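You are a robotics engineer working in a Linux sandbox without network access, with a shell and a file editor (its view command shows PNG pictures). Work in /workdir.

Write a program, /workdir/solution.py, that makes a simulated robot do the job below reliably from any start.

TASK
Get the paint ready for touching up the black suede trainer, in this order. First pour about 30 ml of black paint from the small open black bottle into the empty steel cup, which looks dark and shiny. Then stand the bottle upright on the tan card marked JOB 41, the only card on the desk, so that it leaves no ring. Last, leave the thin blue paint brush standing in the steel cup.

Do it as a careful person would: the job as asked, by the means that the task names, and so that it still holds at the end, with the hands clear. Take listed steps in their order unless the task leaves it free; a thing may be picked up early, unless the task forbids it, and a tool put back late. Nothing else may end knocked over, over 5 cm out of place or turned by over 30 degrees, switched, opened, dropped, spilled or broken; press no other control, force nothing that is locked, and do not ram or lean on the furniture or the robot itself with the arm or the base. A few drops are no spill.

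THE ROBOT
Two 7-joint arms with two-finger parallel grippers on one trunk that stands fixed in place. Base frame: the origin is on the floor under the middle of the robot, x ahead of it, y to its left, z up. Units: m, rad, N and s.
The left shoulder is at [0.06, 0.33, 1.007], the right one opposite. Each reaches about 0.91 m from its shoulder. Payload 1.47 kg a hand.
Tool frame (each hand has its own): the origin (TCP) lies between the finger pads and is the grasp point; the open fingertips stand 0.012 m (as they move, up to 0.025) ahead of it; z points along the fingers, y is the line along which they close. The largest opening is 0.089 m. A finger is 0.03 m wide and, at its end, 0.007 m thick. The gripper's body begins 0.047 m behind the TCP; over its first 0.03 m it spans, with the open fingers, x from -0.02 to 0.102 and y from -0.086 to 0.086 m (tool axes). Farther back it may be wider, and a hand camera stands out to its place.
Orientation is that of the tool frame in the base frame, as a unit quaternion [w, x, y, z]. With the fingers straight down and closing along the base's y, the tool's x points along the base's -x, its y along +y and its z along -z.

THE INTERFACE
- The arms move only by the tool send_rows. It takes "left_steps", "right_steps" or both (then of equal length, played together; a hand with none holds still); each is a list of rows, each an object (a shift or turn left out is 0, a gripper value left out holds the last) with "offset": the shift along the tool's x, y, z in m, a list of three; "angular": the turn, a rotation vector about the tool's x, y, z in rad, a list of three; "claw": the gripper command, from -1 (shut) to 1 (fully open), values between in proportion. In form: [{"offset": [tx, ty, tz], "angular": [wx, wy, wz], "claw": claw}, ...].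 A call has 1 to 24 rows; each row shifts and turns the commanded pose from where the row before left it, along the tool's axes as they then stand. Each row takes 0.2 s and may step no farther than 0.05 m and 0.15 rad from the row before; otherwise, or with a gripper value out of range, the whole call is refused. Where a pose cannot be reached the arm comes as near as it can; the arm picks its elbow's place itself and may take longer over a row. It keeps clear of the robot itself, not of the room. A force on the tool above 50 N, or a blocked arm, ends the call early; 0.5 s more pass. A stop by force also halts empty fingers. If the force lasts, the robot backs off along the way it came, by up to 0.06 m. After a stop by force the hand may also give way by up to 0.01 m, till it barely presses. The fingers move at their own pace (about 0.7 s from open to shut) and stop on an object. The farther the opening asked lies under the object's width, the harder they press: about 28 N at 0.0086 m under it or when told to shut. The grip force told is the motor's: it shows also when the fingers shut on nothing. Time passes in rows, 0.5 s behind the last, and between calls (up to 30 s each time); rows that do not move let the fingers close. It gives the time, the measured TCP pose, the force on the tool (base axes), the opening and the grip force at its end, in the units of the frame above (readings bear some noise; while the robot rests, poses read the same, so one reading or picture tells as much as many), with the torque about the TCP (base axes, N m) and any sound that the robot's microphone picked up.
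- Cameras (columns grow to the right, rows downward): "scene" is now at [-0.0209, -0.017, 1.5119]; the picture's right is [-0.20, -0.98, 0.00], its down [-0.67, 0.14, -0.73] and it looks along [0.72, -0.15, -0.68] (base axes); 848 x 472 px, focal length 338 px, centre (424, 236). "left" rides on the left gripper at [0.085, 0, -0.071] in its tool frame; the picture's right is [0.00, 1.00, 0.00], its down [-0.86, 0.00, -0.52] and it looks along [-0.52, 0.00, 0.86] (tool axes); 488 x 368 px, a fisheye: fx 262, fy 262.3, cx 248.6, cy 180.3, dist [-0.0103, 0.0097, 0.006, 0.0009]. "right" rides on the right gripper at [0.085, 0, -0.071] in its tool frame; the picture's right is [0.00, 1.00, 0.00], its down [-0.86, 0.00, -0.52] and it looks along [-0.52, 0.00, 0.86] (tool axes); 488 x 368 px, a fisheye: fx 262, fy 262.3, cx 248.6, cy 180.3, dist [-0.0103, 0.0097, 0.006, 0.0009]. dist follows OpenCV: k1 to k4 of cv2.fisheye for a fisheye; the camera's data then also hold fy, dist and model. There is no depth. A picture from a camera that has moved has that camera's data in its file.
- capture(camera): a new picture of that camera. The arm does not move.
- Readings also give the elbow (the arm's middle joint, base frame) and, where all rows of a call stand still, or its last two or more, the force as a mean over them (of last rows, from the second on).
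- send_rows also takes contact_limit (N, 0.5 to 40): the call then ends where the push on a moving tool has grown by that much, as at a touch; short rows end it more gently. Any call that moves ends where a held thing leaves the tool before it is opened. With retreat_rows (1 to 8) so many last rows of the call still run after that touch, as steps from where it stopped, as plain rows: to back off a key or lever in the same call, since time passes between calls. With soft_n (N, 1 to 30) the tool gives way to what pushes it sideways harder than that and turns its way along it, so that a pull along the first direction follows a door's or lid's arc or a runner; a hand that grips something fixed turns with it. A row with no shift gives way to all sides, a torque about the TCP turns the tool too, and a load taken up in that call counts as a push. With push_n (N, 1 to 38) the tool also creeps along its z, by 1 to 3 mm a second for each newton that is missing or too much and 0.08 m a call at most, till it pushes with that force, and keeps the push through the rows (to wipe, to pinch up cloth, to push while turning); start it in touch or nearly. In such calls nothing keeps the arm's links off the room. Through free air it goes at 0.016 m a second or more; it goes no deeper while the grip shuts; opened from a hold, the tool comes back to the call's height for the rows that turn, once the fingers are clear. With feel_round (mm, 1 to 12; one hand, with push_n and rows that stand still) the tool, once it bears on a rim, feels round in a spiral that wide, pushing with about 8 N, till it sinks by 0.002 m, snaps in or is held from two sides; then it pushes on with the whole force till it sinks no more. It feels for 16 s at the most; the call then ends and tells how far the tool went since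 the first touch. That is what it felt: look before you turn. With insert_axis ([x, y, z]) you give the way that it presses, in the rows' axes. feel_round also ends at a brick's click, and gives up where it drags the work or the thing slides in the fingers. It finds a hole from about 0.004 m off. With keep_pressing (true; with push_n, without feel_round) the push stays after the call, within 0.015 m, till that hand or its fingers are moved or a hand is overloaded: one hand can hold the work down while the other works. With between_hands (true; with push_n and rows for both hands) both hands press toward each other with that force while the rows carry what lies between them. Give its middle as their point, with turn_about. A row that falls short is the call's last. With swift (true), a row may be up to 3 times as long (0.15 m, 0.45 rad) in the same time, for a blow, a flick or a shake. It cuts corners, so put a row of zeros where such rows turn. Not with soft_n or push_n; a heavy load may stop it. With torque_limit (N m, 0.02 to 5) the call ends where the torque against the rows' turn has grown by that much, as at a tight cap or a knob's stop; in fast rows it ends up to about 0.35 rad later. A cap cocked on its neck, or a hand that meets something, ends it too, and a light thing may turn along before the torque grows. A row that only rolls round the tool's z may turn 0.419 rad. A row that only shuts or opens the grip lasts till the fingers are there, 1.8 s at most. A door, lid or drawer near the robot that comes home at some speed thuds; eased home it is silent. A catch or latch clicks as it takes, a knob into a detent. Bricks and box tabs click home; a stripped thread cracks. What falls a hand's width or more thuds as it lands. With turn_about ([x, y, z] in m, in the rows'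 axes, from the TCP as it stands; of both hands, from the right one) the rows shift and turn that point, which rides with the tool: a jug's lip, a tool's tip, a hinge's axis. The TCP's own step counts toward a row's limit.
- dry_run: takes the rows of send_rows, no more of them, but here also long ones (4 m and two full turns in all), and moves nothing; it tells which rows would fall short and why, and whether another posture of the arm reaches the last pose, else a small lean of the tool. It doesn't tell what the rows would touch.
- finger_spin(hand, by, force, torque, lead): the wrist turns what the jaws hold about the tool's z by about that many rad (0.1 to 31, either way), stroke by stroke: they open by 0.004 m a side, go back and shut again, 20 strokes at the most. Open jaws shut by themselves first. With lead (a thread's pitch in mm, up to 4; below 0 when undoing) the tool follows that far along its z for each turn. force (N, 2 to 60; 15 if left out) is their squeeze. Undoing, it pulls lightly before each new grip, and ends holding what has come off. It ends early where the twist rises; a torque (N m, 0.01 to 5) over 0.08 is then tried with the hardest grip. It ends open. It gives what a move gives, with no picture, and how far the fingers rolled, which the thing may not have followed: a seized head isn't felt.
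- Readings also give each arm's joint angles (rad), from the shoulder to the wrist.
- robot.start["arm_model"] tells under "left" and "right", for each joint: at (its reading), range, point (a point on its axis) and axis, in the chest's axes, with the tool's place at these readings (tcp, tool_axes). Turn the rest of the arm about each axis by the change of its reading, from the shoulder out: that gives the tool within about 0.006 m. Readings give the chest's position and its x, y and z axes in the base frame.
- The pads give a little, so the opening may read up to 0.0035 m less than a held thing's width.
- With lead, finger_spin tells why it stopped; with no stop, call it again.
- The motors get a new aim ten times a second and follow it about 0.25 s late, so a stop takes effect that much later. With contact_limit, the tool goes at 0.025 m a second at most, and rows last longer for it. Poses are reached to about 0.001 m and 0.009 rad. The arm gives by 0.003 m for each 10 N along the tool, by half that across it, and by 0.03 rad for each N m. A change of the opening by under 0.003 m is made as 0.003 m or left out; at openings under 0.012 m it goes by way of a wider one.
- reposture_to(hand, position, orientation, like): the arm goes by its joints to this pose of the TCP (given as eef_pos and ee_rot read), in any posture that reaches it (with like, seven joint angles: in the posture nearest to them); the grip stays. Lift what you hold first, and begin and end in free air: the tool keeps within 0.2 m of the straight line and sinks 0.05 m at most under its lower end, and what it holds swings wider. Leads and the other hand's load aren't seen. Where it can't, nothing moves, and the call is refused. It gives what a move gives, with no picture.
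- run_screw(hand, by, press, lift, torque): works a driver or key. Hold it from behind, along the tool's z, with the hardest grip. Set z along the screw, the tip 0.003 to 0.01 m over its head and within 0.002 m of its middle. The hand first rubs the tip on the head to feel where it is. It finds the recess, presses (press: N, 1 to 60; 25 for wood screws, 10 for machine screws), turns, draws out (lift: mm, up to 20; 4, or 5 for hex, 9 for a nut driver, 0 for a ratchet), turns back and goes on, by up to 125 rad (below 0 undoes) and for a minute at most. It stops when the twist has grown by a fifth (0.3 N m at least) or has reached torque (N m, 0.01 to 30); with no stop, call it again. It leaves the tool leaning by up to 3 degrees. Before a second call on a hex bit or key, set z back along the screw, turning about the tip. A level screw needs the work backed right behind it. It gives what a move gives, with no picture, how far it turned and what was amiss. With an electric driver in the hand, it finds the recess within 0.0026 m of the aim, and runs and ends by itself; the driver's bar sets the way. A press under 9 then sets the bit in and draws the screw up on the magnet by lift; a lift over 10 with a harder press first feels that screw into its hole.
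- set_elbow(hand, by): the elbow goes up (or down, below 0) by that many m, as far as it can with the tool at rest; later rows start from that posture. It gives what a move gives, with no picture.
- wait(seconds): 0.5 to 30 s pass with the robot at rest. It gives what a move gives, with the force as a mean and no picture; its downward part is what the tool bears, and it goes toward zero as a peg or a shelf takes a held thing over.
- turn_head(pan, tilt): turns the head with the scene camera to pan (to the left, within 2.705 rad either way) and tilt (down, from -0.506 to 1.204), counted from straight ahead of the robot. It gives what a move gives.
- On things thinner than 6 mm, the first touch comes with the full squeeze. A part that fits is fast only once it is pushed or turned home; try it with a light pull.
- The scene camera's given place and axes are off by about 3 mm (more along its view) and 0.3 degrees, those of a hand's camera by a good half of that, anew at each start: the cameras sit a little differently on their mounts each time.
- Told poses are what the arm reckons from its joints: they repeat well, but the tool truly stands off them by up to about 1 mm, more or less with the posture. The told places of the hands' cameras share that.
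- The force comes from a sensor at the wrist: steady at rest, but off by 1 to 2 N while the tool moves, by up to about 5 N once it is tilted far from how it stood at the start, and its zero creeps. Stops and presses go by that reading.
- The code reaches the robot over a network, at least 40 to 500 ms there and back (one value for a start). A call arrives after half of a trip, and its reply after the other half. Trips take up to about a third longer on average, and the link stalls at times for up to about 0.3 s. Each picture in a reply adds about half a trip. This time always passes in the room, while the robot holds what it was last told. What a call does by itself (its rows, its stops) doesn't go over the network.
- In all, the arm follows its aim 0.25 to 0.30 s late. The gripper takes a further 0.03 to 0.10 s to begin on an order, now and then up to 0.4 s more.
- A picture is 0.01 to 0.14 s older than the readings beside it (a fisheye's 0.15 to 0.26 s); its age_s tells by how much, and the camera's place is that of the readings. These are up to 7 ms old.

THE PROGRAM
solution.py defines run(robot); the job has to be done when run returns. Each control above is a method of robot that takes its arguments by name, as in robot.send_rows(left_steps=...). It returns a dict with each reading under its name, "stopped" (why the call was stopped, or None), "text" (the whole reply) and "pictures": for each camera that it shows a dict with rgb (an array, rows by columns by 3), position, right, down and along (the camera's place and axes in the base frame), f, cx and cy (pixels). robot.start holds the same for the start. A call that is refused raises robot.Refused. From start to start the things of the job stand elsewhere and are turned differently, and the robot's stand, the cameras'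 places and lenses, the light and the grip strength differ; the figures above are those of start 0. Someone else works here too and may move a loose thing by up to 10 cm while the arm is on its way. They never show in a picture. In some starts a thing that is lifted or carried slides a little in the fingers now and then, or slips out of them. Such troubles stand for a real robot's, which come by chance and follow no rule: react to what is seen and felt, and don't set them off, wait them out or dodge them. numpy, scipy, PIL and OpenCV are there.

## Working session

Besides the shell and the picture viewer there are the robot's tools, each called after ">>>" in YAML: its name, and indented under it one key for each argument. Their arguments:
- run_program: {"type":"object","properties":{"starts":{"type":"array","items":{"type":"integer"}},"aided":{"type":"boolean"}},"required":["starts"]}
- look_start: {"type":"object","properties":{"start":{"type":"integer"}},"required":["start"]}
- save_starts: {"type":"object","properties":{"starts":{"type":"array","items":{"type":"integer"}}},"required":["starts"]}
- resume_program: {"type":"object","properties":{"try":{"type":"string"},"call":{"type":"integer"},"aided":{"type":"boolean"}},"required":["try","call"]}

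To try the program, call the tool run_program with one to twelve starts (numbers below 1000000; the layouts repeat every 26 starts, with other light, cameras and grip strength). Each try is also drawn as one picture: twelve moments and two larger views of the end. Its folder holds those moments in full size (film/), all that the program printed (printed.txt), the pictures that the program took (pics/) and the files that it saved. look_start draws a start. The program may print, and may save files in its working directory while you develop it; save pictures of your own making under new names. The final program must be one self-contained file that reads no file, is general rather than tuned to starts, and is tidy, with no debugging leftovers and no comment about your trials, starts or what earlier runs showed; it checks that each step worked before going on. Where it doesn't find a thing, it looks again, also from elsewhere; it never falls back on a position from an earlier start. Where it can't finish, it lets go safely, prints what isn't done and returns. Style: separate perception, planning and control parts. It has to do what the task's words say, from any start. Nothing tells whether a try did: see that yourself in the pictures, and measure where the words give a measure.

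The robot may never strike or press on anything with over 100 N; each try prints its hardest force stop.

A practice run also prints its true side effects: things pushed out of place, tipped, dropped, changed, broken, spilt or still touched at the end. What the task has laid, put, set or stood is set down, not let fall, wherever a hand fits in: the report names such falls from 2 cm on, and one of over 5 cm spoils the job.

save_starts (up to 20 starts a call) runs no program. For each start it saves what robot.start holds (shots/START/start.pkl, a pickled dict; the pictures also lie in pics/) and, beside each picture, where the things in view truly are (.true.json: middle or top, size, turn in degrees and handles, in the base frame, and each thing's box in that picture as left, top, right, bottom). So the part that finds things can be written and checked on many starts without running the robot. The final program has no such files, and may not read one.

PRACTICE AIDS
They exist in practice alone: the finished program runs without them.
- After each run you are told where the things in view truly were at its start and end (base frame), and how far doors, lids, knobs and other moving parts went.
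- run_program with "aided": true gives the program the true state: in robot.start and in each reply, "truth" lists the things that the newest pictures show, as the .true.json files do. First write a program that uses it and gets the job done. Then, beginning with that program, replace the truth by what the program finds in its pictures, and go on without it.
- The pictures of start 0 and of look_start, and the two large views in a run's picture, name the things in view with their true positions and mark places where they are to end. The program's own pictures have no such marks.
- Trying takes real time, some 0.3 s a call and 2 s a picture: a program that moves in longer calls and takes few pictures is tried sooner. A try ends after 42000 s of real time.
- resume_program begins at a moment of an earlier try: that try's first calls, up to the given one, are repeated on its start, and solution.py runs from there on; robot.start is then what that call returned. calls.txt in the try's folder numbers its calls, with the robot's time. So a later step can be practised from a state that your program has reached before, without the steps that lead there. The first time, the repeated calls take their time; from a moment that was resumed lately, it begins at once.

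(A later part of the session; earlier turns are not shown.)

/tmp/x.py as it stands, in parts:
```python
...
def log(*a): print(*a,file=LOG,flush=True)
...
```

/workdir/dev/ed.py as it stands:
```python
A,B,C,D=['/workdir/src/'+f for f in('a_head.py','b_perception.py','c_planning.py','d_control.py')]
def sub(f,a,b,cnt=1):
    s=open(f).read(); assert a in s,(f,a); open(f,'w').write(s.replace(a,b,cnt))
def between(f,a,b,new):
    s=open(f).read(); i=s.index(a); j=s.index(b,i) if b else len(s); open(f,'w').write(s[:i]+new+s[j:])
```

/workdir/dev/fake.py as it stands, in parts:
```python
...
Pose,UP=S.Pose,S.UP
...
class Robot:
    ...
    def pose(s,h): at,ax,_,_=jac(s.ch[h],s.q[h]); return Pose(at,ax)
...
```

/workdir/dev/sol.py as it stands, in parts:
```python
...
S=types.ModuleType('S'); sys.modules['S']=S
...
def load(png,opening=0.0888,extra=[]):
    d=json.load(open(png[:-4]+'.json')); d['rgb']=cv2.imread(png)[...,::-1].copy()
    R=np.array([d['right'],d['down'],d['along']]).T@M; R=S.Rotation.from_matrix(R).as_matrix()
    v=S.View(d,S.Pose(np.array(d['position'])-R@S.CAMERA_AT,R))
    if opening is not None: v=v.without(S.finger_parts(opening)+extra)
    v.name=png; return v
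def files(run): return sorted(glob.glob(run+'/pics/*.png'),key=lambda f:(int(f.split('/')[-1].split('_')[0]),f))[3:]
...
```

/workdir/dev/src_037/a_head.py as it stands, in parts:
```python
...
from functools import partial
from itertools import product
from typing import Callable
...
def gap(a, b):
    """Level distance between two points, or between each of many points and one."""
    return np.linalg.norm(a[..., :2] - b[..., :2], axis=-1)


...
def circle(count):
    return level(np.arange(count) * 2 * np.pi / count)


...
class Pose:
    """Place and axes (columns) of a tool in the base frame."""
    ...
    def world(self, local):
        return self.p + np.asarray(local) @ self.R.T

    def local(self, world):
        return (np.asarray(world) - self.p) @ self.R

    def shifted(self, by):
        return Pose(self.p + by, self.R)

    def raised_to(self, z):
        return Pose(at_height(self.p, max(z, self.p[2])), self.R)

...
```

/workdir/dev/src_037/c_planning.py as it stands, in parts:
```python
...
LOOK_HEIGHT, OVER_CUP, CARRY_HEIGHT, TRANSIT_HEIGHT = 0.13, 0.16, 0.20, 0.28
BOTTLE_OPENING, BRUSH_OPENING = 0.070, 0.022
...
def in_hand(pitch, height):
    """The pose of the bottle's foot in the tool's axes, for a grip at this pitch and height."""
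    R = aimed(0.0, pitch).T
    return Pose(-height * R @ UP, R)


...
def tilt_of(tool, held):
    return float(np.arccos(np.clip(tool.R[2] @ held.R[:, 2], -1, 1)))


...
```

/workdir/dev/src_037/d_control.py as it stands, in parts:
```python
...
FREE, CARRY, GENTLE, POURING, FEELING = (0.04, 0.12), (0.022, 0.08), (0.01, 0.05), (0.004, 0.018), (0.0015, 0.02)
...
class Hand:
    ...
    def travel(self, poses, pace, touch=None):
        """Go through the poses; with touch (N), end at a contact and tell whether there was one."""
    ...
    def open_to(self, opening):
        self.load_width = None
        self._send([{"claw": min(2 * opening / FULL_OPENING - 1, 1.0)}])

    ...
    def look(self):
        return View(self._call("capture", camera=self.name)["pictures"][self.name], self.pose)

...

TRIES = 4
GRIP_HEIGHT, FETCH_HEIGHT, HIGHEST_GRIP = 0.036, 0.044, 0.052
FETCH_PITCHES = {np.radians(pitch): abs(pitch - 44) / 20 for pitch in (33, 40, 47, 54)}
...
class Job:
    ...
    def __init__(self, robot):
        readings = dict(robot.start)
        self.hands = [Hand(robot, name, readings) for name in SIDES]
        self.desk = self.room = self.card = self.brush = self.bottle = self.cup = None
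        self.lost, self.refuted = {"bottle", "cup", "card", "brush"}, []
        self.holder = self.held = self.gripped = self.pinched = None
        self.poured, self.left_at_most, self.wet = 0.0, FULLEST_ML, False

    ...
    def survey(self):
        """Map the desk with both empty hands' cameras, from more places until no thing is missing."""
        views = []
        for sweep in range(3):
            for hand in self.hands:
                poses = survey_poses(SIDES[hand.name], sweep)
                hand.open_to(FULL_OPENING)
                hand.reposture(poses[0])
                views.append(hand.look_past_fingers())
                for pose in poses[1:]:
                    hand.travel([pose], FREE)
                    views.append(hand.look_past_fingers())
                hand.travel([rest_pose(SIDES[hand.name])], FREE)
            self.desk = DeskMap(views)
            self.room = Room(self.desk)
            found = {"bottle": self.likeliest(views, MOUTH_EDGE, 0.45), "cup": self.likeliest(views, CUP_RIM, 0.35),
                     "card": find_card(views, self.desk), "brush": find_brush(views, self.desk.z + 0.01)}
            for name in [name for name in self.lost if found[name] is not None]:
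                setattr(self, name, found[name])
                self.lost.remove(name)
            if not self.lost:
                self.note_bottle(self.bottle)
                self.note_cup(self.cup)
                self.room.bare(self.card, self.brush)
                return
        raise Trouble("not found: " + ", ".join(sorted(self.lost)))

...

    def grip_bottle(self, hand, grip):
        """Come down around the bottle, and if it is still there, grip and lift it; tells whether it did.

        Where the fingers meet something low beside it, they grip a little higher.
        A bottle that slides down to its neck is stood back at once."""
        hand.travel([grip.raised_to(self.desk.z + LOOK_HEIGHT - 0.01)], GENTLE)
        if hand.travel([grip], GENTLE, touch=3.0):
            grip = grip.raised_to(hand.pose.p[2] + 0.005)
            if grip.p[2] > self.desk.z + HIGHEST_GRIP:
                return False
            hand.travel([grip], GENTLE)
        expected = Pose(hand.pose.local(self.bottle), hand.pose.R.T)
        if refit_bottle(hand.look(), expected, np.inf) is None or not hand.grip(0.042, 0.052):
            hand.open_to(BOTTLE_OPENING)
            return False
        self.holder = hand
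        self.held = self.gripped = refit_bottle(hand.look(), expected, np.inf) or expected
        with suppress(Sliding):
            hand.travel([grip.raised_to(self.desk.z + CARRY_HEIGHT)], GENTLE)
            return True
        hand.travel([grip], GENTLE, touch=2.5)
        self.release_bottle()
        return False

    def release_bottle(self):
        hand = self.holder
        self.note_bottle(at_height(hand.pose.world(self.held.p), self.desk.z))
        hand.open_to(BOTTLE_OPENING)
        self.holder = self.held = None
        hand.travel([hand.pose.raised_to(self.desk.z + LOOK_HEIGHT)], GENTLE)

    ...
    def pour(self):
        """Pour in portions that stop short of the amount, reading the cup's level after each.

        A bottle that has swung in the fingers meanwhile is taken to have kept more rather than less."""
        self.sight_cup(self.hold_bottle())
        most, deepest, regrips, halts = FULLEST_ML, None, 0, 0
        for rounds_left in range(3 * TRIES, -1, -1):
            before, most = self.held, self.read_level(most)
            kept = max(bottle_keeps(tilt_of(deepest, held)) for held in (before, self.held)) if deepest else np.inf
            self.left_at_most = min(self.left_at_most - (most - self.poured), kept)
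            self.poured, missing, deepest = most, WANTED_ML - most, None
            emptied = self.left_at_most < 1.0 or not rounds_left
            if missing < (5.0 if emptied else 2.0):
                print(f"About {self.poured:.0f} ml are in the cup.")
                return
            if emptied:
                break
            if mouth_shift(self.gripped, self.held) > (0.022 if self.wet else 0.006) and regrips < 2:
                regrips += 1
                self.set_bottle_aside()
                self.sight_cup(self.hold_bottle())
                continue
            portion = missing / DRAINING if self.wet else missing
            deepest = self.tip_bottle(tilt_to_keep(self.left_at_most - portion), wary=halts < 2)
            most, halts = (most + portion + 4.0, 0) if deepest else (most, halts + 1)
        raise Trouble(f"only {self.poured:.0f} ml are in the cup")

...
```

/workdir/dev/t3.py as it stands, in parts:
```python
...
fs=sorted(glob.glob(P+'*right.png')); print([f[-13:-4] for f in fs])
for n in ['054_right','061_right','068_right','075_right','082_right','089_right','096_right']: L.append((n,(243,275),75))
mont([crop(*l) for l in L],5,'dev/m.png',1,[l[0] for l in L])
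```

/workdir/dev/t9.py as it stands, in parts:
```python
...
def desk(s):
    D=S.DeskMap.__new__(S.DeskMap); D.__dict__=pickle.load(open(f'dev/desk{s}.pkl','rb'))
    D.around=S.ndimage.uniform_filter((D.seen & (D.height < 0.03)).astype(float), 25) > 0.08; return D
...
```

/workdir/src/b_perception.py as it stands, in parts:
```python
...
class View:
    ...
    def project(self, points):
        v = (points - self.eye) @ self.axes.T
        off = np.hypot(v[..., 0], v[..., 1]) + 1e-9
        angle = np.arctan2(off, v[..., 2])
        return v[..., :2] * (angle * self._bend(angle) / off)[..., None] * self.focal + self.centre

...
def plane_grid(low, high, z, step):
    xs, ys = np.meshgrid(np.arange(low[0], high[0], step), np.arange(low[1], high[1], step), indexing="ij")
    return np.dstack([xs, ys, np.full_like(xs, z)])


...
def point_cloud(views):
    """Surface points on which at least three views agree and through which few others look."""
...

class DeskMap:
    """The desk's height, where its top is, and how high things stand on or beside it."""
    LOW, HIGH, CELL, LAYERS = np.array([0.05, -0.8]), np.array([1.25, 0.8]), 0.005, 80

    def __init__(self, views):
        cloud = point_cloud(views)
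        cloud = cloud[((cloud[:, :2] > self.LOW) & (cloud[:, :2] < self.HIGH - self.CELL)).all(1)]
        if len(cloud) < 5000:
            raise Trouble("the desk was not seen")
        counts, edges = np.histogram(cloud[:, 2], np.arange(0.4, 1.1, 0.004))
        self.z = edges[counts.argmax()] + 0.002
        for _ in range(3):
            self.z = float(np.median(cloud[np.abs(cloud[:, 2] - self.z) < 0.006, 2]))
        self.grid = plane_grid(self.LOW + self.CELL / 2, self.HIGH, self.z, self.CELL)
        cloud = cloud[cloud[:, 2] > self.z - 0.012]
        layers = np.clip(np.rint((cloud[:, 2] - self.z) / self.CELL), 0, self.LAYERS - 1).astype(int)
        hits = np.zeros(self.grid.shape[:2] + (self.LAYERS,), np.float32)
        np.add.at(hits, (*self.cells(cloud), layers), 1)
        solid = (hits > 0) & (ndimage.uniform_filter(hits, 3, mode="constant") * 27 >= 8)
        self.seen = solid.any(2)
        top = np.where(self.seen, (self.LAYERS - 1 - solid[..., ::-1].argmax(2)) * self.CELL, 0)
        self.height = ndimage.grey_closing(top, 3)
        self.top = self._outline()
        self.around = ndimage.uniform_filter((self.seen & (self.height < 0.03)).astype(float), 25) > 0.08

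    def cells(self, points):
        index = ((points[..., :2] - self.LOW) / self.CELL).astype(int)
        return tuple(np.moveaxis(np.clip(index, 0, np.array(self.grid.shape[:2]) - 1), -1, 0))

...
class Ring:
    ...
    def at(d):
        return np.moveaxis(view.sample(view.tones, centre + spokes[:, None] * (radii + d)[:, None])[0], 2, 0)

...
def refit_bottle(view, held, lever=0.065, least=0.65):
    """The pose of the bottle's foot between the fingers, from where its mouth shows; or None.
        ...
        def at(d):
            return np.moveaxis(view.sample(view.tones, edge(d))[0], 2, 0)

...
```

View /workdir/dev/o.png

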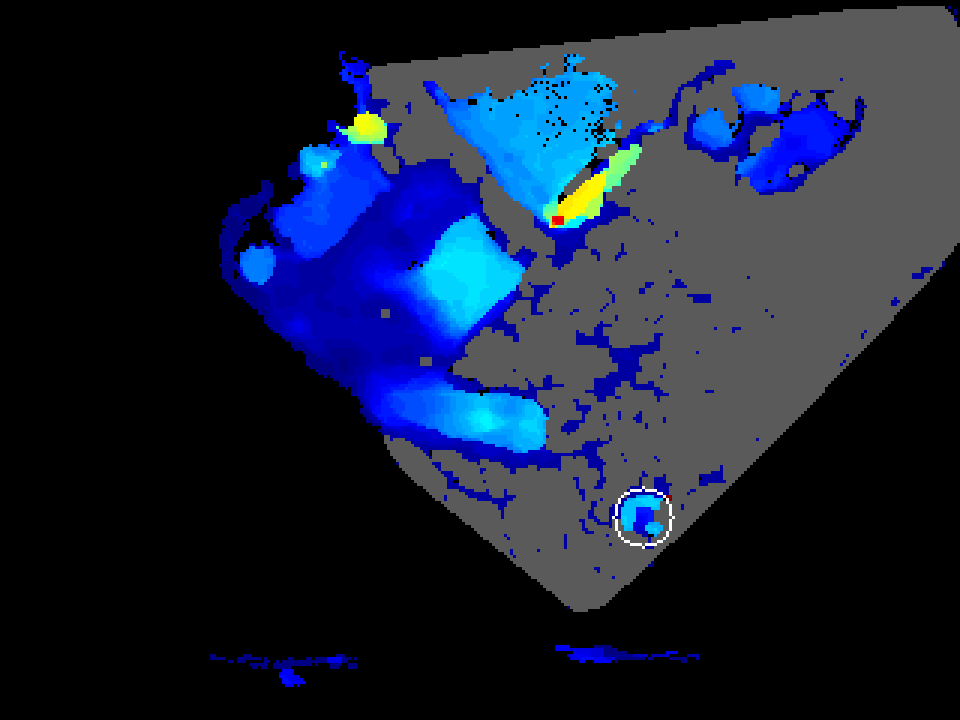

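```bash
cd /workdir/dev; cat > t78.py <<'E'
from sol import *
run='/workdir/runs/037_start313'
vs=[load(f) for f in files(run)[:18]]
cloud=S.point_cloud(vs); cup=np.array([.388,-.273,.698])
near=cloud[(S.gap(cloud,cup)<0.12)&(cloud[:,2]>0.82)]; print(len(near)); print(near[:30])
D=S.DeskMap.__new__(S.DeskMap); D.__dict__=pickle.load(open('/tmp/d313.pkl','rb'))
m=(S.gap(D.grid,cup)<0.15)&(D.height>0.12); print(D.grid[m],D.height[m])
p=near.mean(0); ims=[]
for v in vs:
    u=v.project(p)
    if 0<u[0]<488 and 0<u[1]<368 and (p-v.eye)@v.axes[2]>0:
        im=np.uint8(v.rgb)[...,::-1].copy(); cv2.circle(im,tuple(np.int32(u)),9,(0,0,255),1); ims.append(im); print(v.name[-14:],v.eye,u)
cv2.imwrite('o.png',np.hstack(ims[:4]))
E
timeout 300 python3 t78.py
```

```text
37
[[ 0.4217 -0.3131  1.0035]
 [ 0.422  -0.3153  1.0032]
 [ 0.4202 -0.3132  1.003 ]
 [ 0.4205 -0.3153  1.0028]
 [ 0.4207 -0.3174  1.0027]
 [ 0.4187 -0.3133  1.0025]
 [ 0.4189 -0.3152  1.0026]
 [ 0.4191 -0.3172  1.0026]
 [ 0.4172 -0.3134  1.0021]
 [ 0.4224 -0.3138  1.0064]
 [ 0.4225 -0.3152  1.0053]
 [ 0.4211 -0.3125  1.0071]
 [ 0.4211 -0.3138  1.006 ]
 [ 0.4212 -0.3152  1.0049]
 [ 0.4212 -0.3166  1.004 ]
 [ 0.4213 -0.318   1.0027]
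 [ 0.4197 -0.3125  1.0073]
 [ 0.4198 -0.3138  1.006 ]
 [ 0.4199 -0.3152  1.0049]
 [ 0.4199 -0.3166  1.0038]
 [ 0.42   -0.318   1.0026]
 [ 0.4184 -0.3125  1.0076]
 [ 0.4185 -0.3138  1.0064]
 [ 0.4185 -0.3152  1.0052]
 [ 0.4186 -0.3166  1.0039]
 [ 0.4186 -0.318   1.0026]
 [ 0.4171 -0.3125  1.0078]
 [ 0.4171 -0.3138  1.0067]
 [ 0.4222 -0.3162  0.9999]
 [ 0.4221 -0.3178  1.0005]]
[[ 0.4175 -0.3175  0.698 ]
 [ 0.4175 -0.3125  0.698 ]
 [ 0.4225 -0.3175  0.698 ]
 [ 0.4225 -0.3125  0.698 ]] [0.305 0.31  0.305 0.31 ]
/028_right.png [ 0.3617 -0.1998  1.179 ] [396.8412 108.8622]
/030_right.png [ 0.4117 -0.3093  1.1793] [256.2989 176.4429]
/032_right.png [ 0.4613 -0.1983  1.1798] [399.6296 246.199 ]
/035_right.png [ 0.5119 -0.3105  1.1791] [255.7723 324.5501]
/037_right.png [ 0.5618 -0.1989  1.1783] [386.3813 363.6642]
```

View /workdir/dev/o.png

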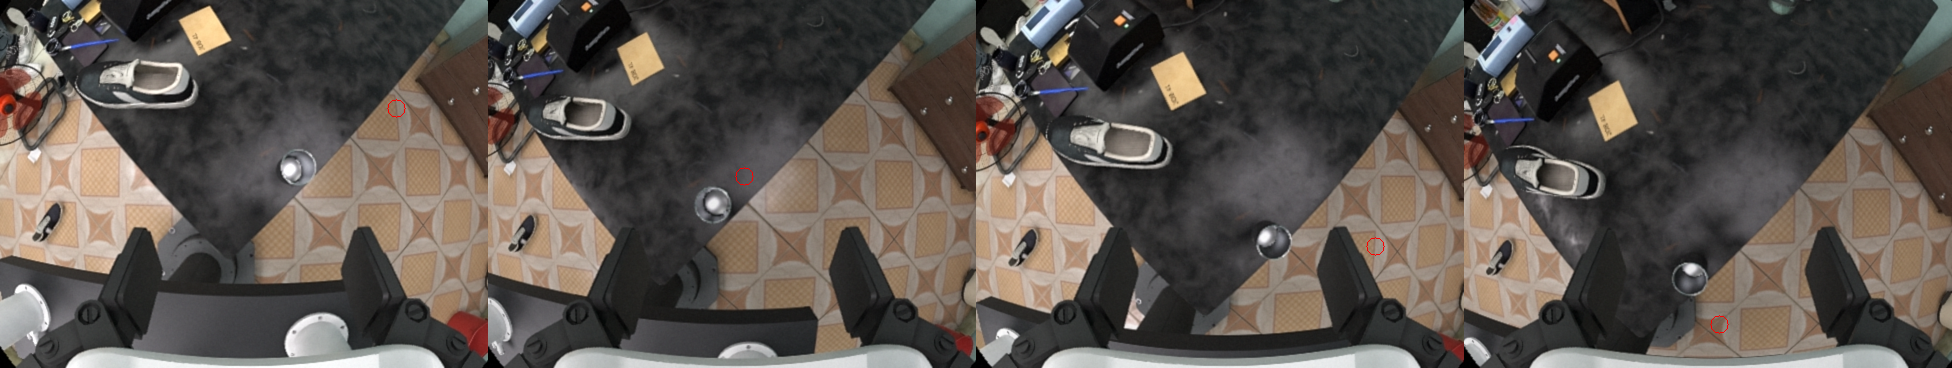

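```bash
cd /workdir/dev; mkdir -p clouds; cat > mkclouds.py <<'E'
from sol import *
import os
cv2.setNumThreads(1)
k=int(sys.argv[1])
runs=sorted(glob.glob('/workdir/runs/03[1567]_*')+glob.glob('/workdir/runs/02[79]_*'),reverse=True)
for r in runs[k::2]:
    out='clouds/'+r.split('/')[-1]+'.npy'
    fs=files(r)[:18]
    if os.path.exists(out) or len(fs)<18: continue
    np.save(out,S.point_cloud([load(f) for f in fs]).astype(np.float32))
E
export OMP_NUM_THREADS=1 OPENBLAS_NUM_THREADS=1
(timeout 1500 python3 mkclouds.py 0 > /tmp/c0.txt 2>&1 &) ; (timeout 1500 python3 mkclouds.py 1 > /tmp/c1.txt 2>&1 &)
cd /workdir; grep -l "lost what\|losing its" runs/0*/log.txt | while read f; do echo "== $f"; grep -B4 "TROUBLE.*\(lost what\|losing its\)" $f | grep -v "TEXT\|refit" | cut -c1-175 | sed 's/ q\[.*\]//' ; done | head -120
```

```text
== runs/016_start11/log.txt
right_joint angles: [-0.339, -0.888, -0.058, 2.553, 0.059, 0.962, -0.208]
right_elbow: [-0.1241, -0.268, 1.2329]
left joints allow a turn about the tool's z of: [3.316, -4.0
485.2 l wait p[0.579  0.0933 0.7543] w0.0000 F[0.4, 0.05, -0.2] 
TROUBLE the left hand lost what it held ['pick_brush', 'pinch_brush', 'travel', 'wait', '_check_load']
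== runs/020_start61/log.txt
right_joint angles: [-1.274, -0.667, 1.731, 2.56, -1.199, 0.087, 2.313]
right_elbow: [0.055, -0.135, 1.2319]
right joints allow a turn about the tool's z of: [2.618, -5.4
159.3 r wait p[ 0.4863 -0.1955  0.8119] w0.0000 F[4.01, 3.71, 0.6] 
TROUBLE the right hand lost what it held ['pick_bottle', 'grip_bottle', 'travel', 'wait', '_check_load']
== runs/020_start70/log.txt
right_joint angles: [-1.23, -0.857, 1.522, 2.763, -0.759, -0.36, 1.689]
right_elbow: [0.036, -0.1047, 1.201]
right joints allow a turn about the tool's z of: [3.142, -5.5
191.7 r wait p[ 0.4898 -0.2328  0.8464] w0.0000 F[0.56, -1.08, 0.76] 
TROUBLE the right hand lost what it held ['pick_bottle', 'grip_bottle', 'travel', 'wait', '_check_load']
== runs/022_start64/log.txt
right_joint angles: [-2.121, 1.553, 2.194, 2.309, -1.278, 1.408, 0.271]
right_elbow: [-0.056, -0.6019, 1.0431]
left joints allow a turn about the tool's z of: [2.618, -4.7
141.2 l wait p[ 0.5046 -0.1273  0.9137] w0.0000 F[0.05, 0.49, 0.11]  thud
TROUBLE the left hand lost what it held ['hold_bottle', 'park_bottle', 'travel', 'wait', '_check_load']
== runs/022_start70/log.txt
right_joint angles: [-2.115, 1.548, 2.192, 2.302, -1.278, 1.41, 0.271]
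right_elbow: [-0.0549, -0.6019, 1.0441]
left joints allow a turn about the tool's z of: [5.411, -
122.7 l wait p[0.5023 0.2763 0.8211] w0.0000 F[0.03, 0.2, -0.07] 
TROUBLE the left hand lost what it held ['pick_bottle', 'grip_bottle', 'travel', 'wait', '_check_load']
== runs/022_start77/log.txt
right_joint angles: [-1.731, 1.384, 1.262, 2.59, -2.059, 0.443, 0.426]
right_elbow: [0.063, -0.625, 1.0462]
right joints allow a turn about the tool's z of: [2.967, -
174.6 r wait p[ 0.4919 -0.266   0.8123] w0.0000 F[-0.94, -0.05, 0.53] 
TROUBLE the right hand lost what it held ['pick_bottle', 'grip_bottle', 'travel', 'wait', '_check_load']
== runs/027_start104/log.txt
right_elbow: [0.138, -0.461, 1.2632]
right joints allow a turn about the tool's z of: [1.571, -5.585]
che
293.7 r wait p[ 0.4931 -0.3303  0.816 ] w0.0000 F[0.12, 0.1, 0.09] 
TROUBLE the right hand lost what it held ['pick_bottle', 'grip_bottle', 'travel', 'wait', '_check_load']
== runs/029_start210/log.txt
right_elbow: [0.2109, -0.572, 1.093]
right joints allow a turn about the tool's z of: [5.411, -2.269]
che
169.1 r wait p[ 0.3168 -0.0546  0.8741] w0.0000 F[0.19, 0.29, -0.91] 
TROUBLE the right hand lost what it held ['pick_bottle', 'grip_bottle', 'travel', 'wait', '_check_load']
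== runs/029_start222/log.txt
right_elbow: [-0.0532, -0.603, 1.0441]
left joints allow a turn about the tool's z of: [2.094, -5.236]

97.1 l wait p[0.5974 0.3962 0.8016] w0.0000 F[-1.31, 0.08, 1.02] 
TROUBLE the left hand lost what it held ['pick_bottle', 'grip_bottle', 'travel', 'wait', '_check_load']
== runs/030_start225/log.txt
right_joint angles: [-2.119, 1.553, 2.192, 2.309, -1.279, 1.412, 0.272]
right_elbow: [-0.0559, -0.6021, 1.043]
left joints allow a turn about the tool's z of: [2.269, -4.5
103.0 l wait p[0.8652 0.3148 0.8357] w0.0000 F[-0.13, -0.26, -0.3] 
TROUBLE the left hand lost what it held ['pick_bottle', 'grip_bottle', 'travel', 'wait', '_check_load']
== runs/031_start222/log.txt
right_elbow: [0.165, -0.4381, 1.264]
right joints allow a turn about the tool's z of: [1.92, -5.76]

173.4 r wait p[ 0.4848 -0.2447  0.7902] w0.0340 F[-0.56, -0.97, -0.01] 
TROUBLE the right hand is losing its hold ['pick_bottle', 'grip_bottle', 'travel', 'wait', '_check_load']
== runs/031_start61/log.txt
right_joint angles: [-1.47, 1.395, 1.323, 2.328, -0.822, 0.752, -1.171]
right_elbow: [0.14, -0.6142, 1.045]
right joints allow a turn about the tool's z of: [5.41
167.1 r wait p[ 0.4866 -0.2206  0.7965] w0.0331 F[-0.71, -2.66, -3.33] 
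TROUBLE the right hand is losing its hold ['pick_bottle', 'grip_bottle', 'travel', 'wait', '_check_load']
== runs/035_start212/log.txt
right_joint angles: [-2.122, 1.546, 2.196, 2.309, -1.274, 1.412, 0.274]
right_elbow: [-0.0571, -0.6011, 1.0452]
left joints allow a turn about the tool's z of: [2.269, -5.061]
125.7 l wait p[0.5983 0.3432 0.8631] w0.0000 F[-0.03, -0.08, -0.17] 
TROUBLE the left hand lost what it held ['pick_bottle', 'grip_bottle', 'travel', 'wait', '_check_load']
== runs/035_start220/log.txt
right_joint angles: [-1.611, 1.424, 1.333, 2.046, -0.805, 0.545, -0.953]
right_elbow: [0.0992, -0.623, 1.0379]
right joints allow a turn about the tool's z of: [5.236, -2.26
567.4 r wait p[ 0.6244 -0.4305  0.8329] w0.0000 F[0.15, -0.02, -0.14] 
TROUBLE the right hand lost what it held ['run', 'dump_cup', 'travel', 'wait', '_check_load']
```

```bash
cd /workdir/dev; python3 - <<'E'
import cv2,numpy as np
r='/workdir/runs/037_start%d/pics/%s.png'
L=[(319,'078_right'),(319,'089_right'),(319,'112_right'),(319,'172_right'),(323,'050_left')]
ims=[]
for s,n in L:
    im=cv2.imread(r%(s,n))[:, 70:420].copy(); cv2.putText(im,f'{s} {n}',(5,20),0,0.6,(0,255,0),2); ims.append(im)
cv2.imwrite('o.png',np.hstack(ims))
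from sol import *
for s,n in L:
    v=load(r%(s,n),None); pitch=-np.arcsin(v.tool.R[2,2]); h=S.refit_bottle(v,S.in_hand(pitch,0.04))
    print(s,n,v.tool.p,round(np.degrees(pitch)),h and (v.tool.world(h.world(0.074*S.UP))-v.tool.p)*1000, h and round(np.degrees(S.tilt_of(v.tool,h)),1))
E
```

```text
[ WARN:0@0.013] global loadsave.cpp:275 findDecoder imread_('/workdir/runs/037_start319/pics/078_right.png'): can't open/read file: check file path/integrity
Traceback (most recent call last):
  File "<stdin>", line 6, in <module>
TypeError: 'NoneType' object is not subscriptable
```

View /workdir/dev/o.png

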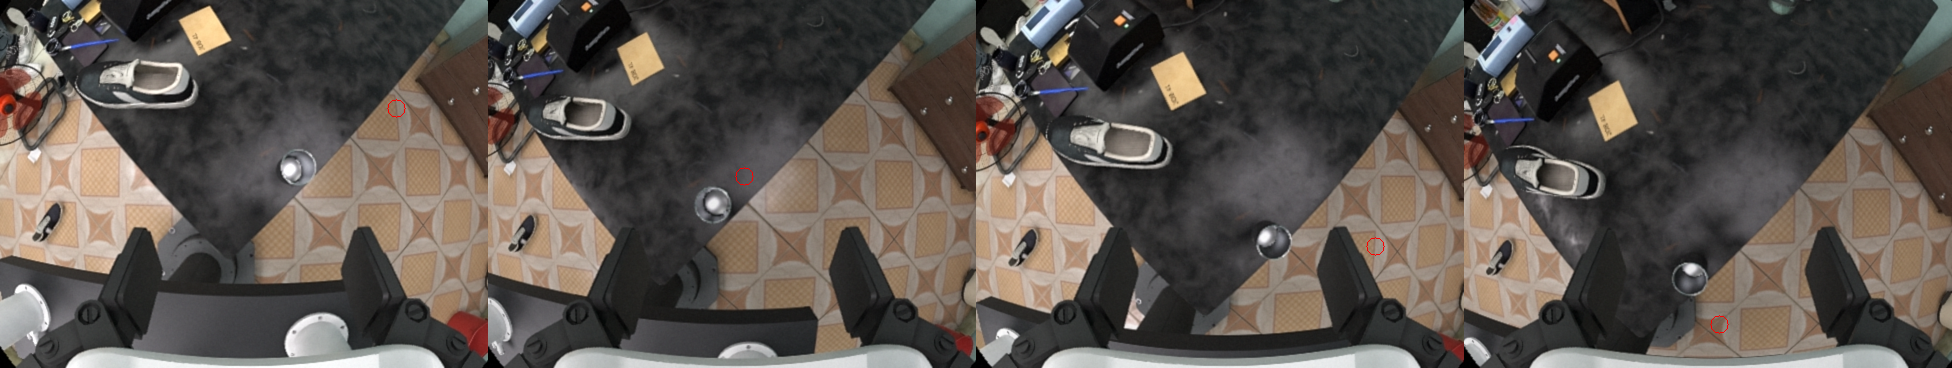

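```bash
cd /workdir/dev; cat > t79.py <<'E'
from sol import *
ims=[]
for s,ks in ((319,None),(323,None)):
    fs=files(f'/workdir/runs/037_start{s}')
    for f in fs:
        d=json.load(open(f[:-4]+'.json'))
        if d['position'][2]>1.1: continue
        v=load(f,None); pitch=-np.arcsin(v.tool.R[2,2]); h=S.refit_bottle(v,S.in_hand(pitch,0.04))
        print(s,f[-13:],v.tool.p,round(np.degrees(pitch)),h and np.round((v.tool.world(h.world(0.074*S.UP))-v.tool.p)*1000,1), h and round(np.degrees(S.tilt_of(v.tool,h)),1))
        if h is not None:
            im=np.uint8(v.rgb)[110:,130:370,::-1].copy(); cv2.putText(im,f'{s} {f[-13:-4]}',(5,20),0,0.6,(0,255,0),2); ims.append(im)
ims+= [np.zeros_like(ims[0])]*(-len(ims)%7)
cv2.imwrite('o.png',np.vstack([np.hstack(ims[i:i+7]) for i in range(0,len(ims),7)]))
E
timeout 200 python3 t79.py
```

```text
319 /058_left.png [0.5315 0.3804 0.8272] 47 None None
319 /062_left.png [0.5307 0.3785 0.7416] 47 [-0.6 -0.5 34. ] 0.5
319 /064_left.png [0.5307 0.3787 0.7417] 47 [-0.3 -0.3 33.5] 0.2
319 /073_left.png [ 0.4865 -0.2077  0.8983] 47 [-3.8  3.4 33.6] 4.3
319 094_right.png [ 0.4883 -0.2091  0.8258] 42 None None
319 098_right.png [ 0.4864 -0.2074  0.7328] 42 [-1.5  0.  38. ] 1.3
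319 100_right.png [ 0.4864 -0.2077  0.7329] 42 [-1.5 -0.1 38. ] 1.3
319 106_right.png [ 0.4192 -0.2658  0.8969] 42 [-5.3  5.4 35.1] 6.6
319 113_right.png [ 0.4622 -0.2949  0.7917] 42 [-7.1  8.  33.4] 9.5
319 118_right.png [ 0.4933 -0.236   0.8965] 49 [-6.5  2.9 34.4] 6.3
319 134_right.png [ 0.4882 -0.2338  0.8266] 42 None None
319 138_right.png [ 0.4873 -0.2341  0.732 ] 42 [-0.7  2.1 39. ] 1.5
319 140_right.png [ 0.4871 -0.233   0.7322] 42 [-1.1  1.1 39. ] 1.3
319 201_right.png [ 0.4942 -0.2422  0.8275] 42 None None
319 204_right.png [ 0.4933 -0.2409  0.733 ] 42 [-0.7  0.7 38. ] 0.7
319 206_right.png [ 0.4934 -0.2413  0.733 ] 42 [-0.7  0.4 38. ] 0.7
323 /058_left.png [0.542  0.3685 0.8378] 47 None None
323 /062_left.png [0.5428 0.3671 0.7522] 47 [-1.4  0.1 22. ] 1.1
323 /064_left.png [0.5428 0.367  0.7525] 47 [-1.4  0.2 22. ] 1.2
```

View /workdir/dev/o.png

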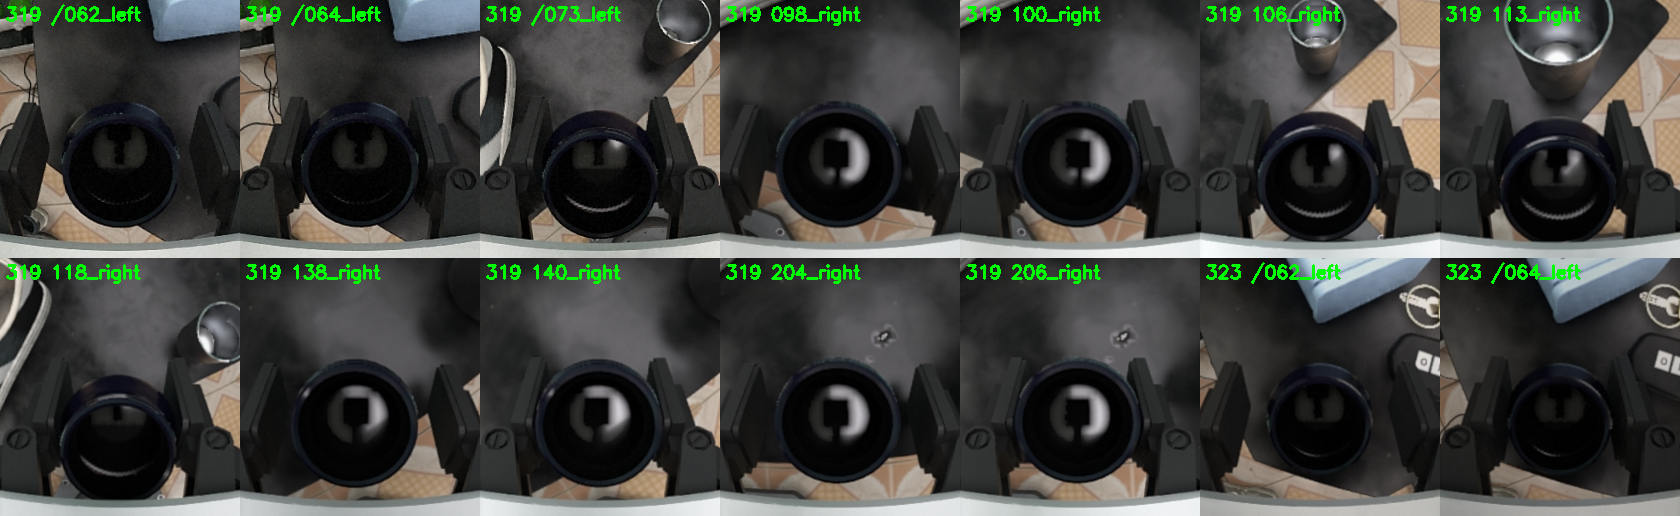

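```bash
cd /workdir/dev; cat > t80.py <<'E'
import glob,re,numpy as np
rows=[]
for f in sorted(glob.glob('/workdir/runs/0[23]*/log.txt')):
    L=open(f).read().split('\n'); z=None; out={}
    for i,l in enumerate(L):
        m=re.match(r'\s+find_ring \[\s*(\S+)\s+(\S+)\s+([\d.]+)',l)
        if m and z is None: z=float(m.group(3))
        m=re.match(r'\s+VIEW \d+ (left|right) grip_bottle',l)
        if m and z:
            r=re.search(r'array\(\[[^\]]*,\s*([\d.]+)\s*\]\)\)$',L[i+1])
            if r: out.setdefault(m.group(1),[]).append(float(r.group(1))-0.037-z)
    if 'left' in out and 'right' in out: rows.append((f.split('/')[-2],z,out['left'][0],out['left'][1] if len(out['left'])>1 else np.nan,out['right'][0]))
a=np.array([r[1:] for r in rows]); print(len(a),'desk',a[:,0].mean().round(4),a[:,0].std().round(4),a[:,0].min(),a[:,0].max())
for k,n in ((1,'left'),(3,'right')): print(n,'seen-desk mm: mean %.1f sd %.1f min %.1f max %.1f'%(1e3*a[:,k].mean(),1e3*a[:,k].std(),1e3*a[:,k].min(),1e3*a[:,k].max()),' told foot sd %.1f'%(1e3*(a[:,k]+a[:,0]).std()))
print('left-right sd',1e3*(a[:,1]-a[:,3]).std(),'repeat sd',1e3*np.nanstd(a[:,1]-a[:,2]))
E
python3 t80.py; ls clouds | wc -l; cat /tmp/c0.txt /tmp/c1.txt
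```

```text
65 desk 0.6991 0.0021 0.696 0.7044
left seen-desk mm: mean -0.5 sd 2.7 min -8.0 max 4.5  told foot sd 1.9
right seen-desk mm: mean -0.3 sd 1.0 min -2.0 max 1.5  told foot sd 2.0
left-right sd 2.750117802748466 repeat sd 0.36667706637573344
6
```

```bash
cd /workdir/dev; cat > t81.py <<'E'
from sol import *
import os
for r in sorted(glob.glob('/workdir/runs/0[23]*')):
    if not os.path.exists(r+'/meta.pkl'): continue
    M=pickle.load(open(r+'/meta.pkl','rb')); out=[]; big=False
    for m in M:
        if m['who']=='grip_bottle' and m['held'] is None and m['hand']=='right' and (not out or out[-1]!='G'): out.append('G')
        if m['held'] is not None and m['hand']=='right' and m['who'] in('tip_bottle','check_grip','stand_on_card'):
            h=S.Pose(*m['held']); ax=h.R[:,2]; height=-h.p@ax; pitch=np.degrees(np.arcsin(-ax[2])); off=np.linalg.norm(h.p+height*ax)
            s=f"{m['who'][0]}:h{height*1e3:.0f}p{pitch:.0f}"; out.append(s)
    ps=[float(o.split('p')[-1]) for o in out if o!='G']; hs=[float(o.split('h')[1].split('p')[0]) for o in out if o!='G']
    if ps and (np.ptp(ps)>6 or max(hs)>41 or out.count('G')>1): print(r.split('/')[-1],*out)
E
timeout 200 python3 t81.py; ls clouds | wc -l
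```

```text
020_start57 G t:h38p44 t:h37p43 t:h41p45 c:h40p45 s:h42p47
020_start59 G t:h37p42 t:h40p41 t:h44p45 t:h47p50 t:h47p50 c:h48p50 s:h48p50
020_start61 G t:h35p43 t:h34p43 t:h38p49 c:h47p60 s:h57p70
020_start62 G t:h37p43 t:h37p42 t:h39p41 c:h41p43 s:h43p45
020_start66 G t:h36p41 t:h35p41 t:h35p41 c:h35p41 c:h36p43 c:h36p43 c:h35p43 G c:h36p42 s:h35p42
020_start68 G t:h35p42 t:h35p42 c:h36p42 c:h36p42 c:h36p42 c:h37p42 G c:h37p42 s:h37p43
020_start70 G t:h37p42 t:h37p37 t:h43p43 t:h43p43 c:h44p47 s:h44p51
020_start73 G t:h37p43 t:h36p43 t:h36p44 c:h36p44 c:h37p44 c:h36p44 c:h37p44 G c:h36p42 s:h46p47
020_start77 G t:h39p43 c:h40p39 G t:h37p42 t:h37p42 t:h36p42 c:h41p44
027_start104 G t:h37p42 c:h44p50 G t:h38p43 t:h45p44 t:h47p47 t:h47p47 c:h47p47 s:h47p47
027_start105 G c:h39p42 G c:h37p42 G c:h37p42
027_start106 G t:h35p43 t:h36p43 c:h40p42 s:h42p50
029_start212 G t:h36p43 t:h41p42 t:h45p40 t:h46p40 c:h48p42 s:h49p42
029_start222 G c:h39p48 G t:h37p46 t:h36p46 t:h41p50 t:h41p50 c:h41p47 s:h42p47
029_start225 G c:h40p46 G t:h37p42 t:h36p42 t:h37p42 c:h40p48 s:h41p52
031_start240 G t:h37p41 t:h37p42 t:h39p46 t:h39p46 t:h47p49 t:h47p48 c:h47p49 s:h49p52
031_start61 G t:h35p44 t:h39p40 t:h42p41 t:h46p49 c:h46p48 s:h47p48
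035_start210 G c:h39p49 G t:h35p42 t:h35p42 c:h36p44 s:h38p47
035_start220 G c:h39p51 G t:h37p43 t:h36p42 t:h37p38 t:h36p34 c:h38p34 s:h42p39
035_start233 G c:h38p42 G t:h37p42 t:h36p42 c:h37p43 s:h37p43
16
```

```bash
cd /workdir/dev; cat > e83.py <<'E'
from ed import *
between(D,'    def grip_bottle(','    def release_bottle(','''    def reach_around_bottle(self, hand, grip):
        """Come down around the bottle, the last stretch by where its mouth shows; gives its foot, or None.

        Where the fingers meet something low beside it, they stay a little higher."""
        hand.travel([grip.raised_to(self.desk.z + LOOK_HEIGHT - 0.01)], GENTLE)
        if hand.travel([grip.shifted(0.012 * UP)], GENTLE, touch=3.0):
            return None
        seen = refit_bottle(hand.look(), Pose(hand.pose.local(self.bottle), hand.pose.R.T), np.inf)
        foot = None if seen is None else hand.pose.world(seen.p)
        if foot is None or gap(foot, self.bottle) > 0.008:
            return None
        if hand.travel([grip.shifted(foot - self.bottle)], GENTLE, touch=3.0):
            hand.travel([hand.pose.shifted(0.005 * UP)], GENTLE)
        return foot if hand.pose.p[2] < foot[2] + HIGHEST_GRIP else None

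    def grip_bottle(self, hand, grip):
        """Grip and lift the bottle; tells whether it did. One that slides down to its neck is stood back at once."""
        foot = self.reach_around_bottle(hand, grip)
        if foot is None or not hand.grip(0.042, 0.052):
            hand.open_to(BOTTLE_OPENING)
            return False
        grip = hand.pose
        expected = Pose(grip.local(foot), grip.R.T)
        self.holder = hand
        self.held = self.gripped = refit_bottle(hand.look(), expected, np.inf) or expected
        with suppress(Sliding):
            hand.travel([grip.raised_to(self.desk.z + CARRY_HEIGHT)], GENTLE)
            return True
        hand.travel([grip], GENTLE, touch=2.5)
        self.release_bottle()
        return False

''')
sub(D,'(0.022 if self.wet else 0.006)','(0.022 if self.wet else 0.012)')
sub(D,'''        self.lost, self.refuted = {"bottle", "cup", "card", "brush"}, []
''','''        self.lost, self.refuted, self.sweeps = {"bottle", "cup", "card", "brush"}, [], cycle(range(SWEEPS))
''')
sub(D,'''        """Map the desk with both empty hands' cameras, from more places until no thing is missing."""
        views = []
        for sweep in range(3):
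''','''        """Map the desk with both empty hands' cameras, each time from other places, until no thing is missing."""
        views = []
        for sweep in islice(self.sweeps, SWEEPS):
''')
sub(D,'TRIES = 4\n','TRIES, SWEEPS = 4, 3\n')
sub(A,'from itertools import product','from itertools import cycle, islice, product')
E
python3 e83.py; grep -n "refit_bottle" fake.py | cut -c1-250; sleep 500; ls clouds | wc -l
```

```text
130:S.refit_bottle=lambda view,held,*a,**k:RB[0].held or held
64
```

```bash
cd /workdir/dev; sleep 45; cat > t82.py <<'E'
from sol import *
nd=S.ndimage; D=S.DeskMap.__new__(S.DeskMap); rows=[]
for f in sorted(glob.glob('clouds/*.npy')):
    cloud=np.load(f).astype(float); cloud=cloud[((cloud[:,:2]>D.LOW)&(cloud[:,:2]<D.HIGH-D.CELL)).all(1)]
    z=np.median(cloud[np.abs(cloud[:,2]-0.7)<0.012,2]); D.grid=S.plane_grid(D.LOW+D.CELL/2,D.HIGH,z,D.CELL)
    cloud=cloud[cloud[:,2]>z-0.012]; layers=np.clip(np.rint((cloud[:,2]-z)/D.CELL),0,D.LAYERS-1).astype(int)
    hits=np.zeros(D.grid.shape[:2]+(D.LAYERS,),np.float32); np.add.at(hits,(*D.cells(cloud),layers),1)
    solid=(hits>0)&(nd.uniform_filter(hits,3,mode='constant')*27>=8)
    lab,n=nd.label(nd.maximum_filter(solid,5)); lab*=solid; size=np.bincount(lab.ravel()); size[0]=0
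    big=(size>300)[lab]; dist=None
    for k,sl in enumerate(nd.find_objects(lab),1):
        if sl is None or size[k]>300 or sl[2].start<8: continue
        if dist is None: dist=nd.distance_transform_edt(~big)
        idx=np.argwhere(lab[sl]==k)+[s.start for s in sl]; c=idx.mean(0)
        rows.append((f[7:-4],size[k],int(hits[tuple(idx.T)].sum()),np.round(np.r_[D.LOW+c[:2]*D.CELL,c[2]*D.CELL],2),round(dist[tuple(idx.T)].min()*5)))
pickle.dump(rows,open('/tmp/rows.pkl','wb')); print(len(glob.glob('clouds/*.npy')),'maps',len(rows),'floating parts')
for r in sorted(rows,key=lambda r:(r[3][0]>0.66,-r[1])):
    if r[3][0]<0.66 or r[1]>=12 : print(*r)
E
timeout 500 python3 t82.py | head -110
```

```text
64 maps 128 floating parts
029_start228 275 780 [ 0.53 -0.36  0.08] 40
029_start209 245 767 [ 0.4  -0.27  0.09] 30
027_start124 241 653 [ 0.53 -0.35  0.08] 38
027_start105 226 866 [ 0.39 -0.27  0.09] 38
037_start313 215 713 [ 0.4  -0.27  0.09] 38
037_start313 8 37 [ 0.42 -0.32  0.3 ] 258
035_start209 5 12 [ 0.42 -0.32  0.3 ] 201
029_start209 4 18 [ 0.42 -0.32  0.3 ] 258
029_start209 4 8 [ 0.57 -0.33  0.26] 244
036_start309 4 31 [ 0.42 -0.32  0.3 ] 273
027_start104 3 9 [ 0.62 -0.4   0.24] 170
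035_start220 93 409 [0.7  0.38 0.21] 50
031_start240 91 356 [0.69 0.43 0.2 ] 54
037_start312 90 401 [0.69 0.38 0.2 ] 43
037_start322 90 432 [0.69 0.38 0.21] 46
037_start318 84 306 [0.7  0.43 0.2 ] 51
036_start302 83 393 [0.69 0.38 0.21] 46
029_start220 80 357 [0.7  0.38 0.21] 46
036_start308 80 325 [0.7  0.43 0.21] 52
036_start305 79 367 [0.69 0.38 0.21] 60
031_start222 77 340 [0.69 0.38 0.21] 51
031_start66 77 340 [0.69 0.38 0.2 ] 41
036_start300 77 332 [0.7  0.38 0.2 ] 45
037_start323 76 370 [0.69 0.38 0.2 ] 45
027_start104 75 406 [0.69 0.38 0.2 ] 54
037_start319 75 366 [0.69 0.38 0.21] 51
029_start217 74 377 [0.7  0.38 0.21] 45
035_start217 72 324 [0.7  0.38 0.21] 50
031_start241 71 323 [0.69 0.38 0.21] 45
037_start321 69 317 [0.69 0.38 0.21] 36
035_start241 66 330 [0.69 0.38 0.21] 50
027_start115 64 307 [0.69 0.38 0.21] 49
031_start61 64 329 [0.69 0.38 0.21] 60
036_start306 60 254 [0.69 0.34 0.21] 53
029_start222 59 313 [0.69 0.38 0.21] 62
037_start322 56 110 [0.82 0.43 0.1 ] 36
029_start228 50 225 [0.69 0.34 0.21] 61
035_start228 50 97 [0.83 0.74 0.12] 30
029_start212 49 220 [0.68 0.34 0.21] 52
027_start109 48 212 [0.68 0.34 0.21] 65
035_start212 47 194 [0.69 0.34 0.21] 55
036_start301 47 198 [0.68 0.34 0.21] 62
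029_start233 46 151 [0.69 0.34 0.21] 62
036_start310 46 216 [0.69 0.34 0.21] 65
037_start315 46 176 [0.69 0.34 0.21] 65
035_start233 45 153 [0.69 0.33 0.21] 61
027_start119 44 174 [0.69 0.34 0.21] 58
027_start119 43 55 [1.08 0.74 0.1 ] 30
029_start232 43 188 [0.68 0.34 0.21] 61
031_start61 43 66 [1.08 0.78 0.14] 61
037_start314 43 52 [1.15 0.32 0.06] 52
027_start124 41 177 [0.69 0.33 0.21] 66
029_start222 41 53 [1.11 0.61 0.04] 50
035_start232 41 196 [0.68 0.34 0.21] 65
036_start311 41 136 [0.69 0.34 0.21] 71
037_start317 41 220 [0.68 0.34 0.21] 65
037_start320 41 170 [0.69 0.34 0.2 ] 65
037_start323 41 71 [0.82 0.43 0.09] 32
035_start228 40 202 [0.69 0.34 0.21] 56
036_start304 40 172 [0.69 0.33 0.2 ] 61
036_start307 40 183 [0.69 0.34 0.21] 65
027_start108 38 161 [0.69 0.34 0.2 ] 62
027_start119 37 63 [0.83 0.74 0.14] 30
037_start316 36 174 [0.69 0.34 0.21] 66
035_start210 35 89 [ 0.93 -0.03  0.27] 38
029_start210 34 84 [ 0.93 -0.03  0.27] 35
029_start225 34 61 [0.97 0.19 0.17] 38
035_start233 34 57 [0.83 0.73 0.15] 30
027_start124 33 59 [0.83 0.73 0.14] 30
037_start321 30 42 [1.09 0.78 0.14] 65
027_start121 29 51 [0.97 0.19 0.17] 47
029_start222 29 35 [1.11 0.7  0.04] 72
037_start317 29 49 [0.83 0.74 0.13] 31
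036_start302 28 40 [1.09 0.78 0.16] 60
037_start318 26 31 [1.08 0.78 0.06] 34
027_start104 25 45 [1.09 0.79 0.15] 80
036_start303 25 49 [0.97 0.18 0.18] 50
027_start108 22 30 [1.09 0.74 0.1 ] 31
027_start115 22 37 [1.09 0.79 0.16] 85
037_start319 21 36 [1.08 0.79 0.15] 62
027_start106 20 26 [1.15 0.33 0.06] 43
029_start212 19 42 [0.83 0.73 0.15] 30
029_start217 19 32 [1.09 0.79 0.15] 72
029_start233 17 27 [0.83 0.73 0.15] 30
036_start304 17 22 [0.83 0.74 0.14] 60
035_start217 16 25 [1.08 0.79 0.13] 75
035_start212 15 19 [0.83 0.73 0.15] 60
035_start217 15 31 [0.83 0.42 0.11] 32
036_start305 15 22 [1.09 0.79 0.14] 80
035_start210 14 18 [ 0.97 -0.16  0.07] 30
036_start300 13 16 [1.1  0.79 0.14] 85
036_start310 13 15 [0.83 0.74 0.15] 60
```

```bash
cd /workdir/dev; cat > e84.py <<'E'
from ed import *
sub(B,'''        solid = (hits > 0) & (ndimage.uniform_filter(hits, 3, mode="constant") * 27 >= 8)
''','''        solid = (hits > 0) & (sum_around(hits, 3) >= 8)
        solid &= sum_around(solid, 31) >= 30
''')
sub(B,'''class DeskMap:
    """The desk's height, where its top is, and how high things stand on or beside it."""
''','''def sum_around(cells, size):
    return np.rint(ndimage.uniform_filter(cells.astype(np.float32), size, mode="constant") * size ** cells.ndim)


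class DeskMap:
    """The desk's height, where its top is, and how high things stand on or beside it.

    Stray points, and specks that float far from everything else, are false matches and are left out."""
''')
E
python3 e84.py; cat > t83.py <<'E'
from sol import *
import types
O=types.ModuleType('O'); sys.modules['O']=O
for f in sorted(glob.glob('/workdir/dev/src_037/*.py')): exec(open(f).read(),O.__dict__)
for f in sorted(glob.glob('clouds/*.npy')):
    c=np.load(f).astype(float); S.point_cloud=O.point_cloud=lambda v:c
    a,b=O.DeskMap([]),S.DeskMap([])
    low=(a.height-b.height>0.03)&(a.grid[...,0]<1.0)&(abs(a.grid[...,1])<0.7); up=(b.height-a.height>0.03)&(a.grid[...,0]<1.0)&(abs(a.grid[...,1])<0.7)
    if low.any() or up.sum()>25: print(f[7:-4],'lower',low.sum(),np.unique(np.round(a.grid[low][:,:2]*20)/20,axis=0).tolist(),'higher',up.sum())
E
timeout 500 python3 t83.py
```

```text
027_start104 lower 2 [[0.6, -0.4]] higher 0
027_start106 lower 1 [[0.15, 0.2]] higher 0
027_start121 lower 1 [[0.15, 0.25]] higher 0
027_start126 lower 5 [[0.7, -0.4]] higher 0
029_start209 lower 6 [[0.4, -0.3], [0.55, -0.35]] higher 0
031_start240 lower 2 [[0.7, -0.4]] higher 0
035_start209 lower 5 [[0.4, -0.3]] higher 0
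036_start308 lower 6 [[0.7, -0.4]] higher 0
036_start309 lower 2 [[0.4, -0.3]] higher 0
036_start310 lower 2 [[0.15, 0.4]] higher 0
037_start313 lower 6 [[0.4, -0.3]] higher 0
037_start318 lower 5 [[0.7, -0.4], [0.7, -0.35]] higher 0
```

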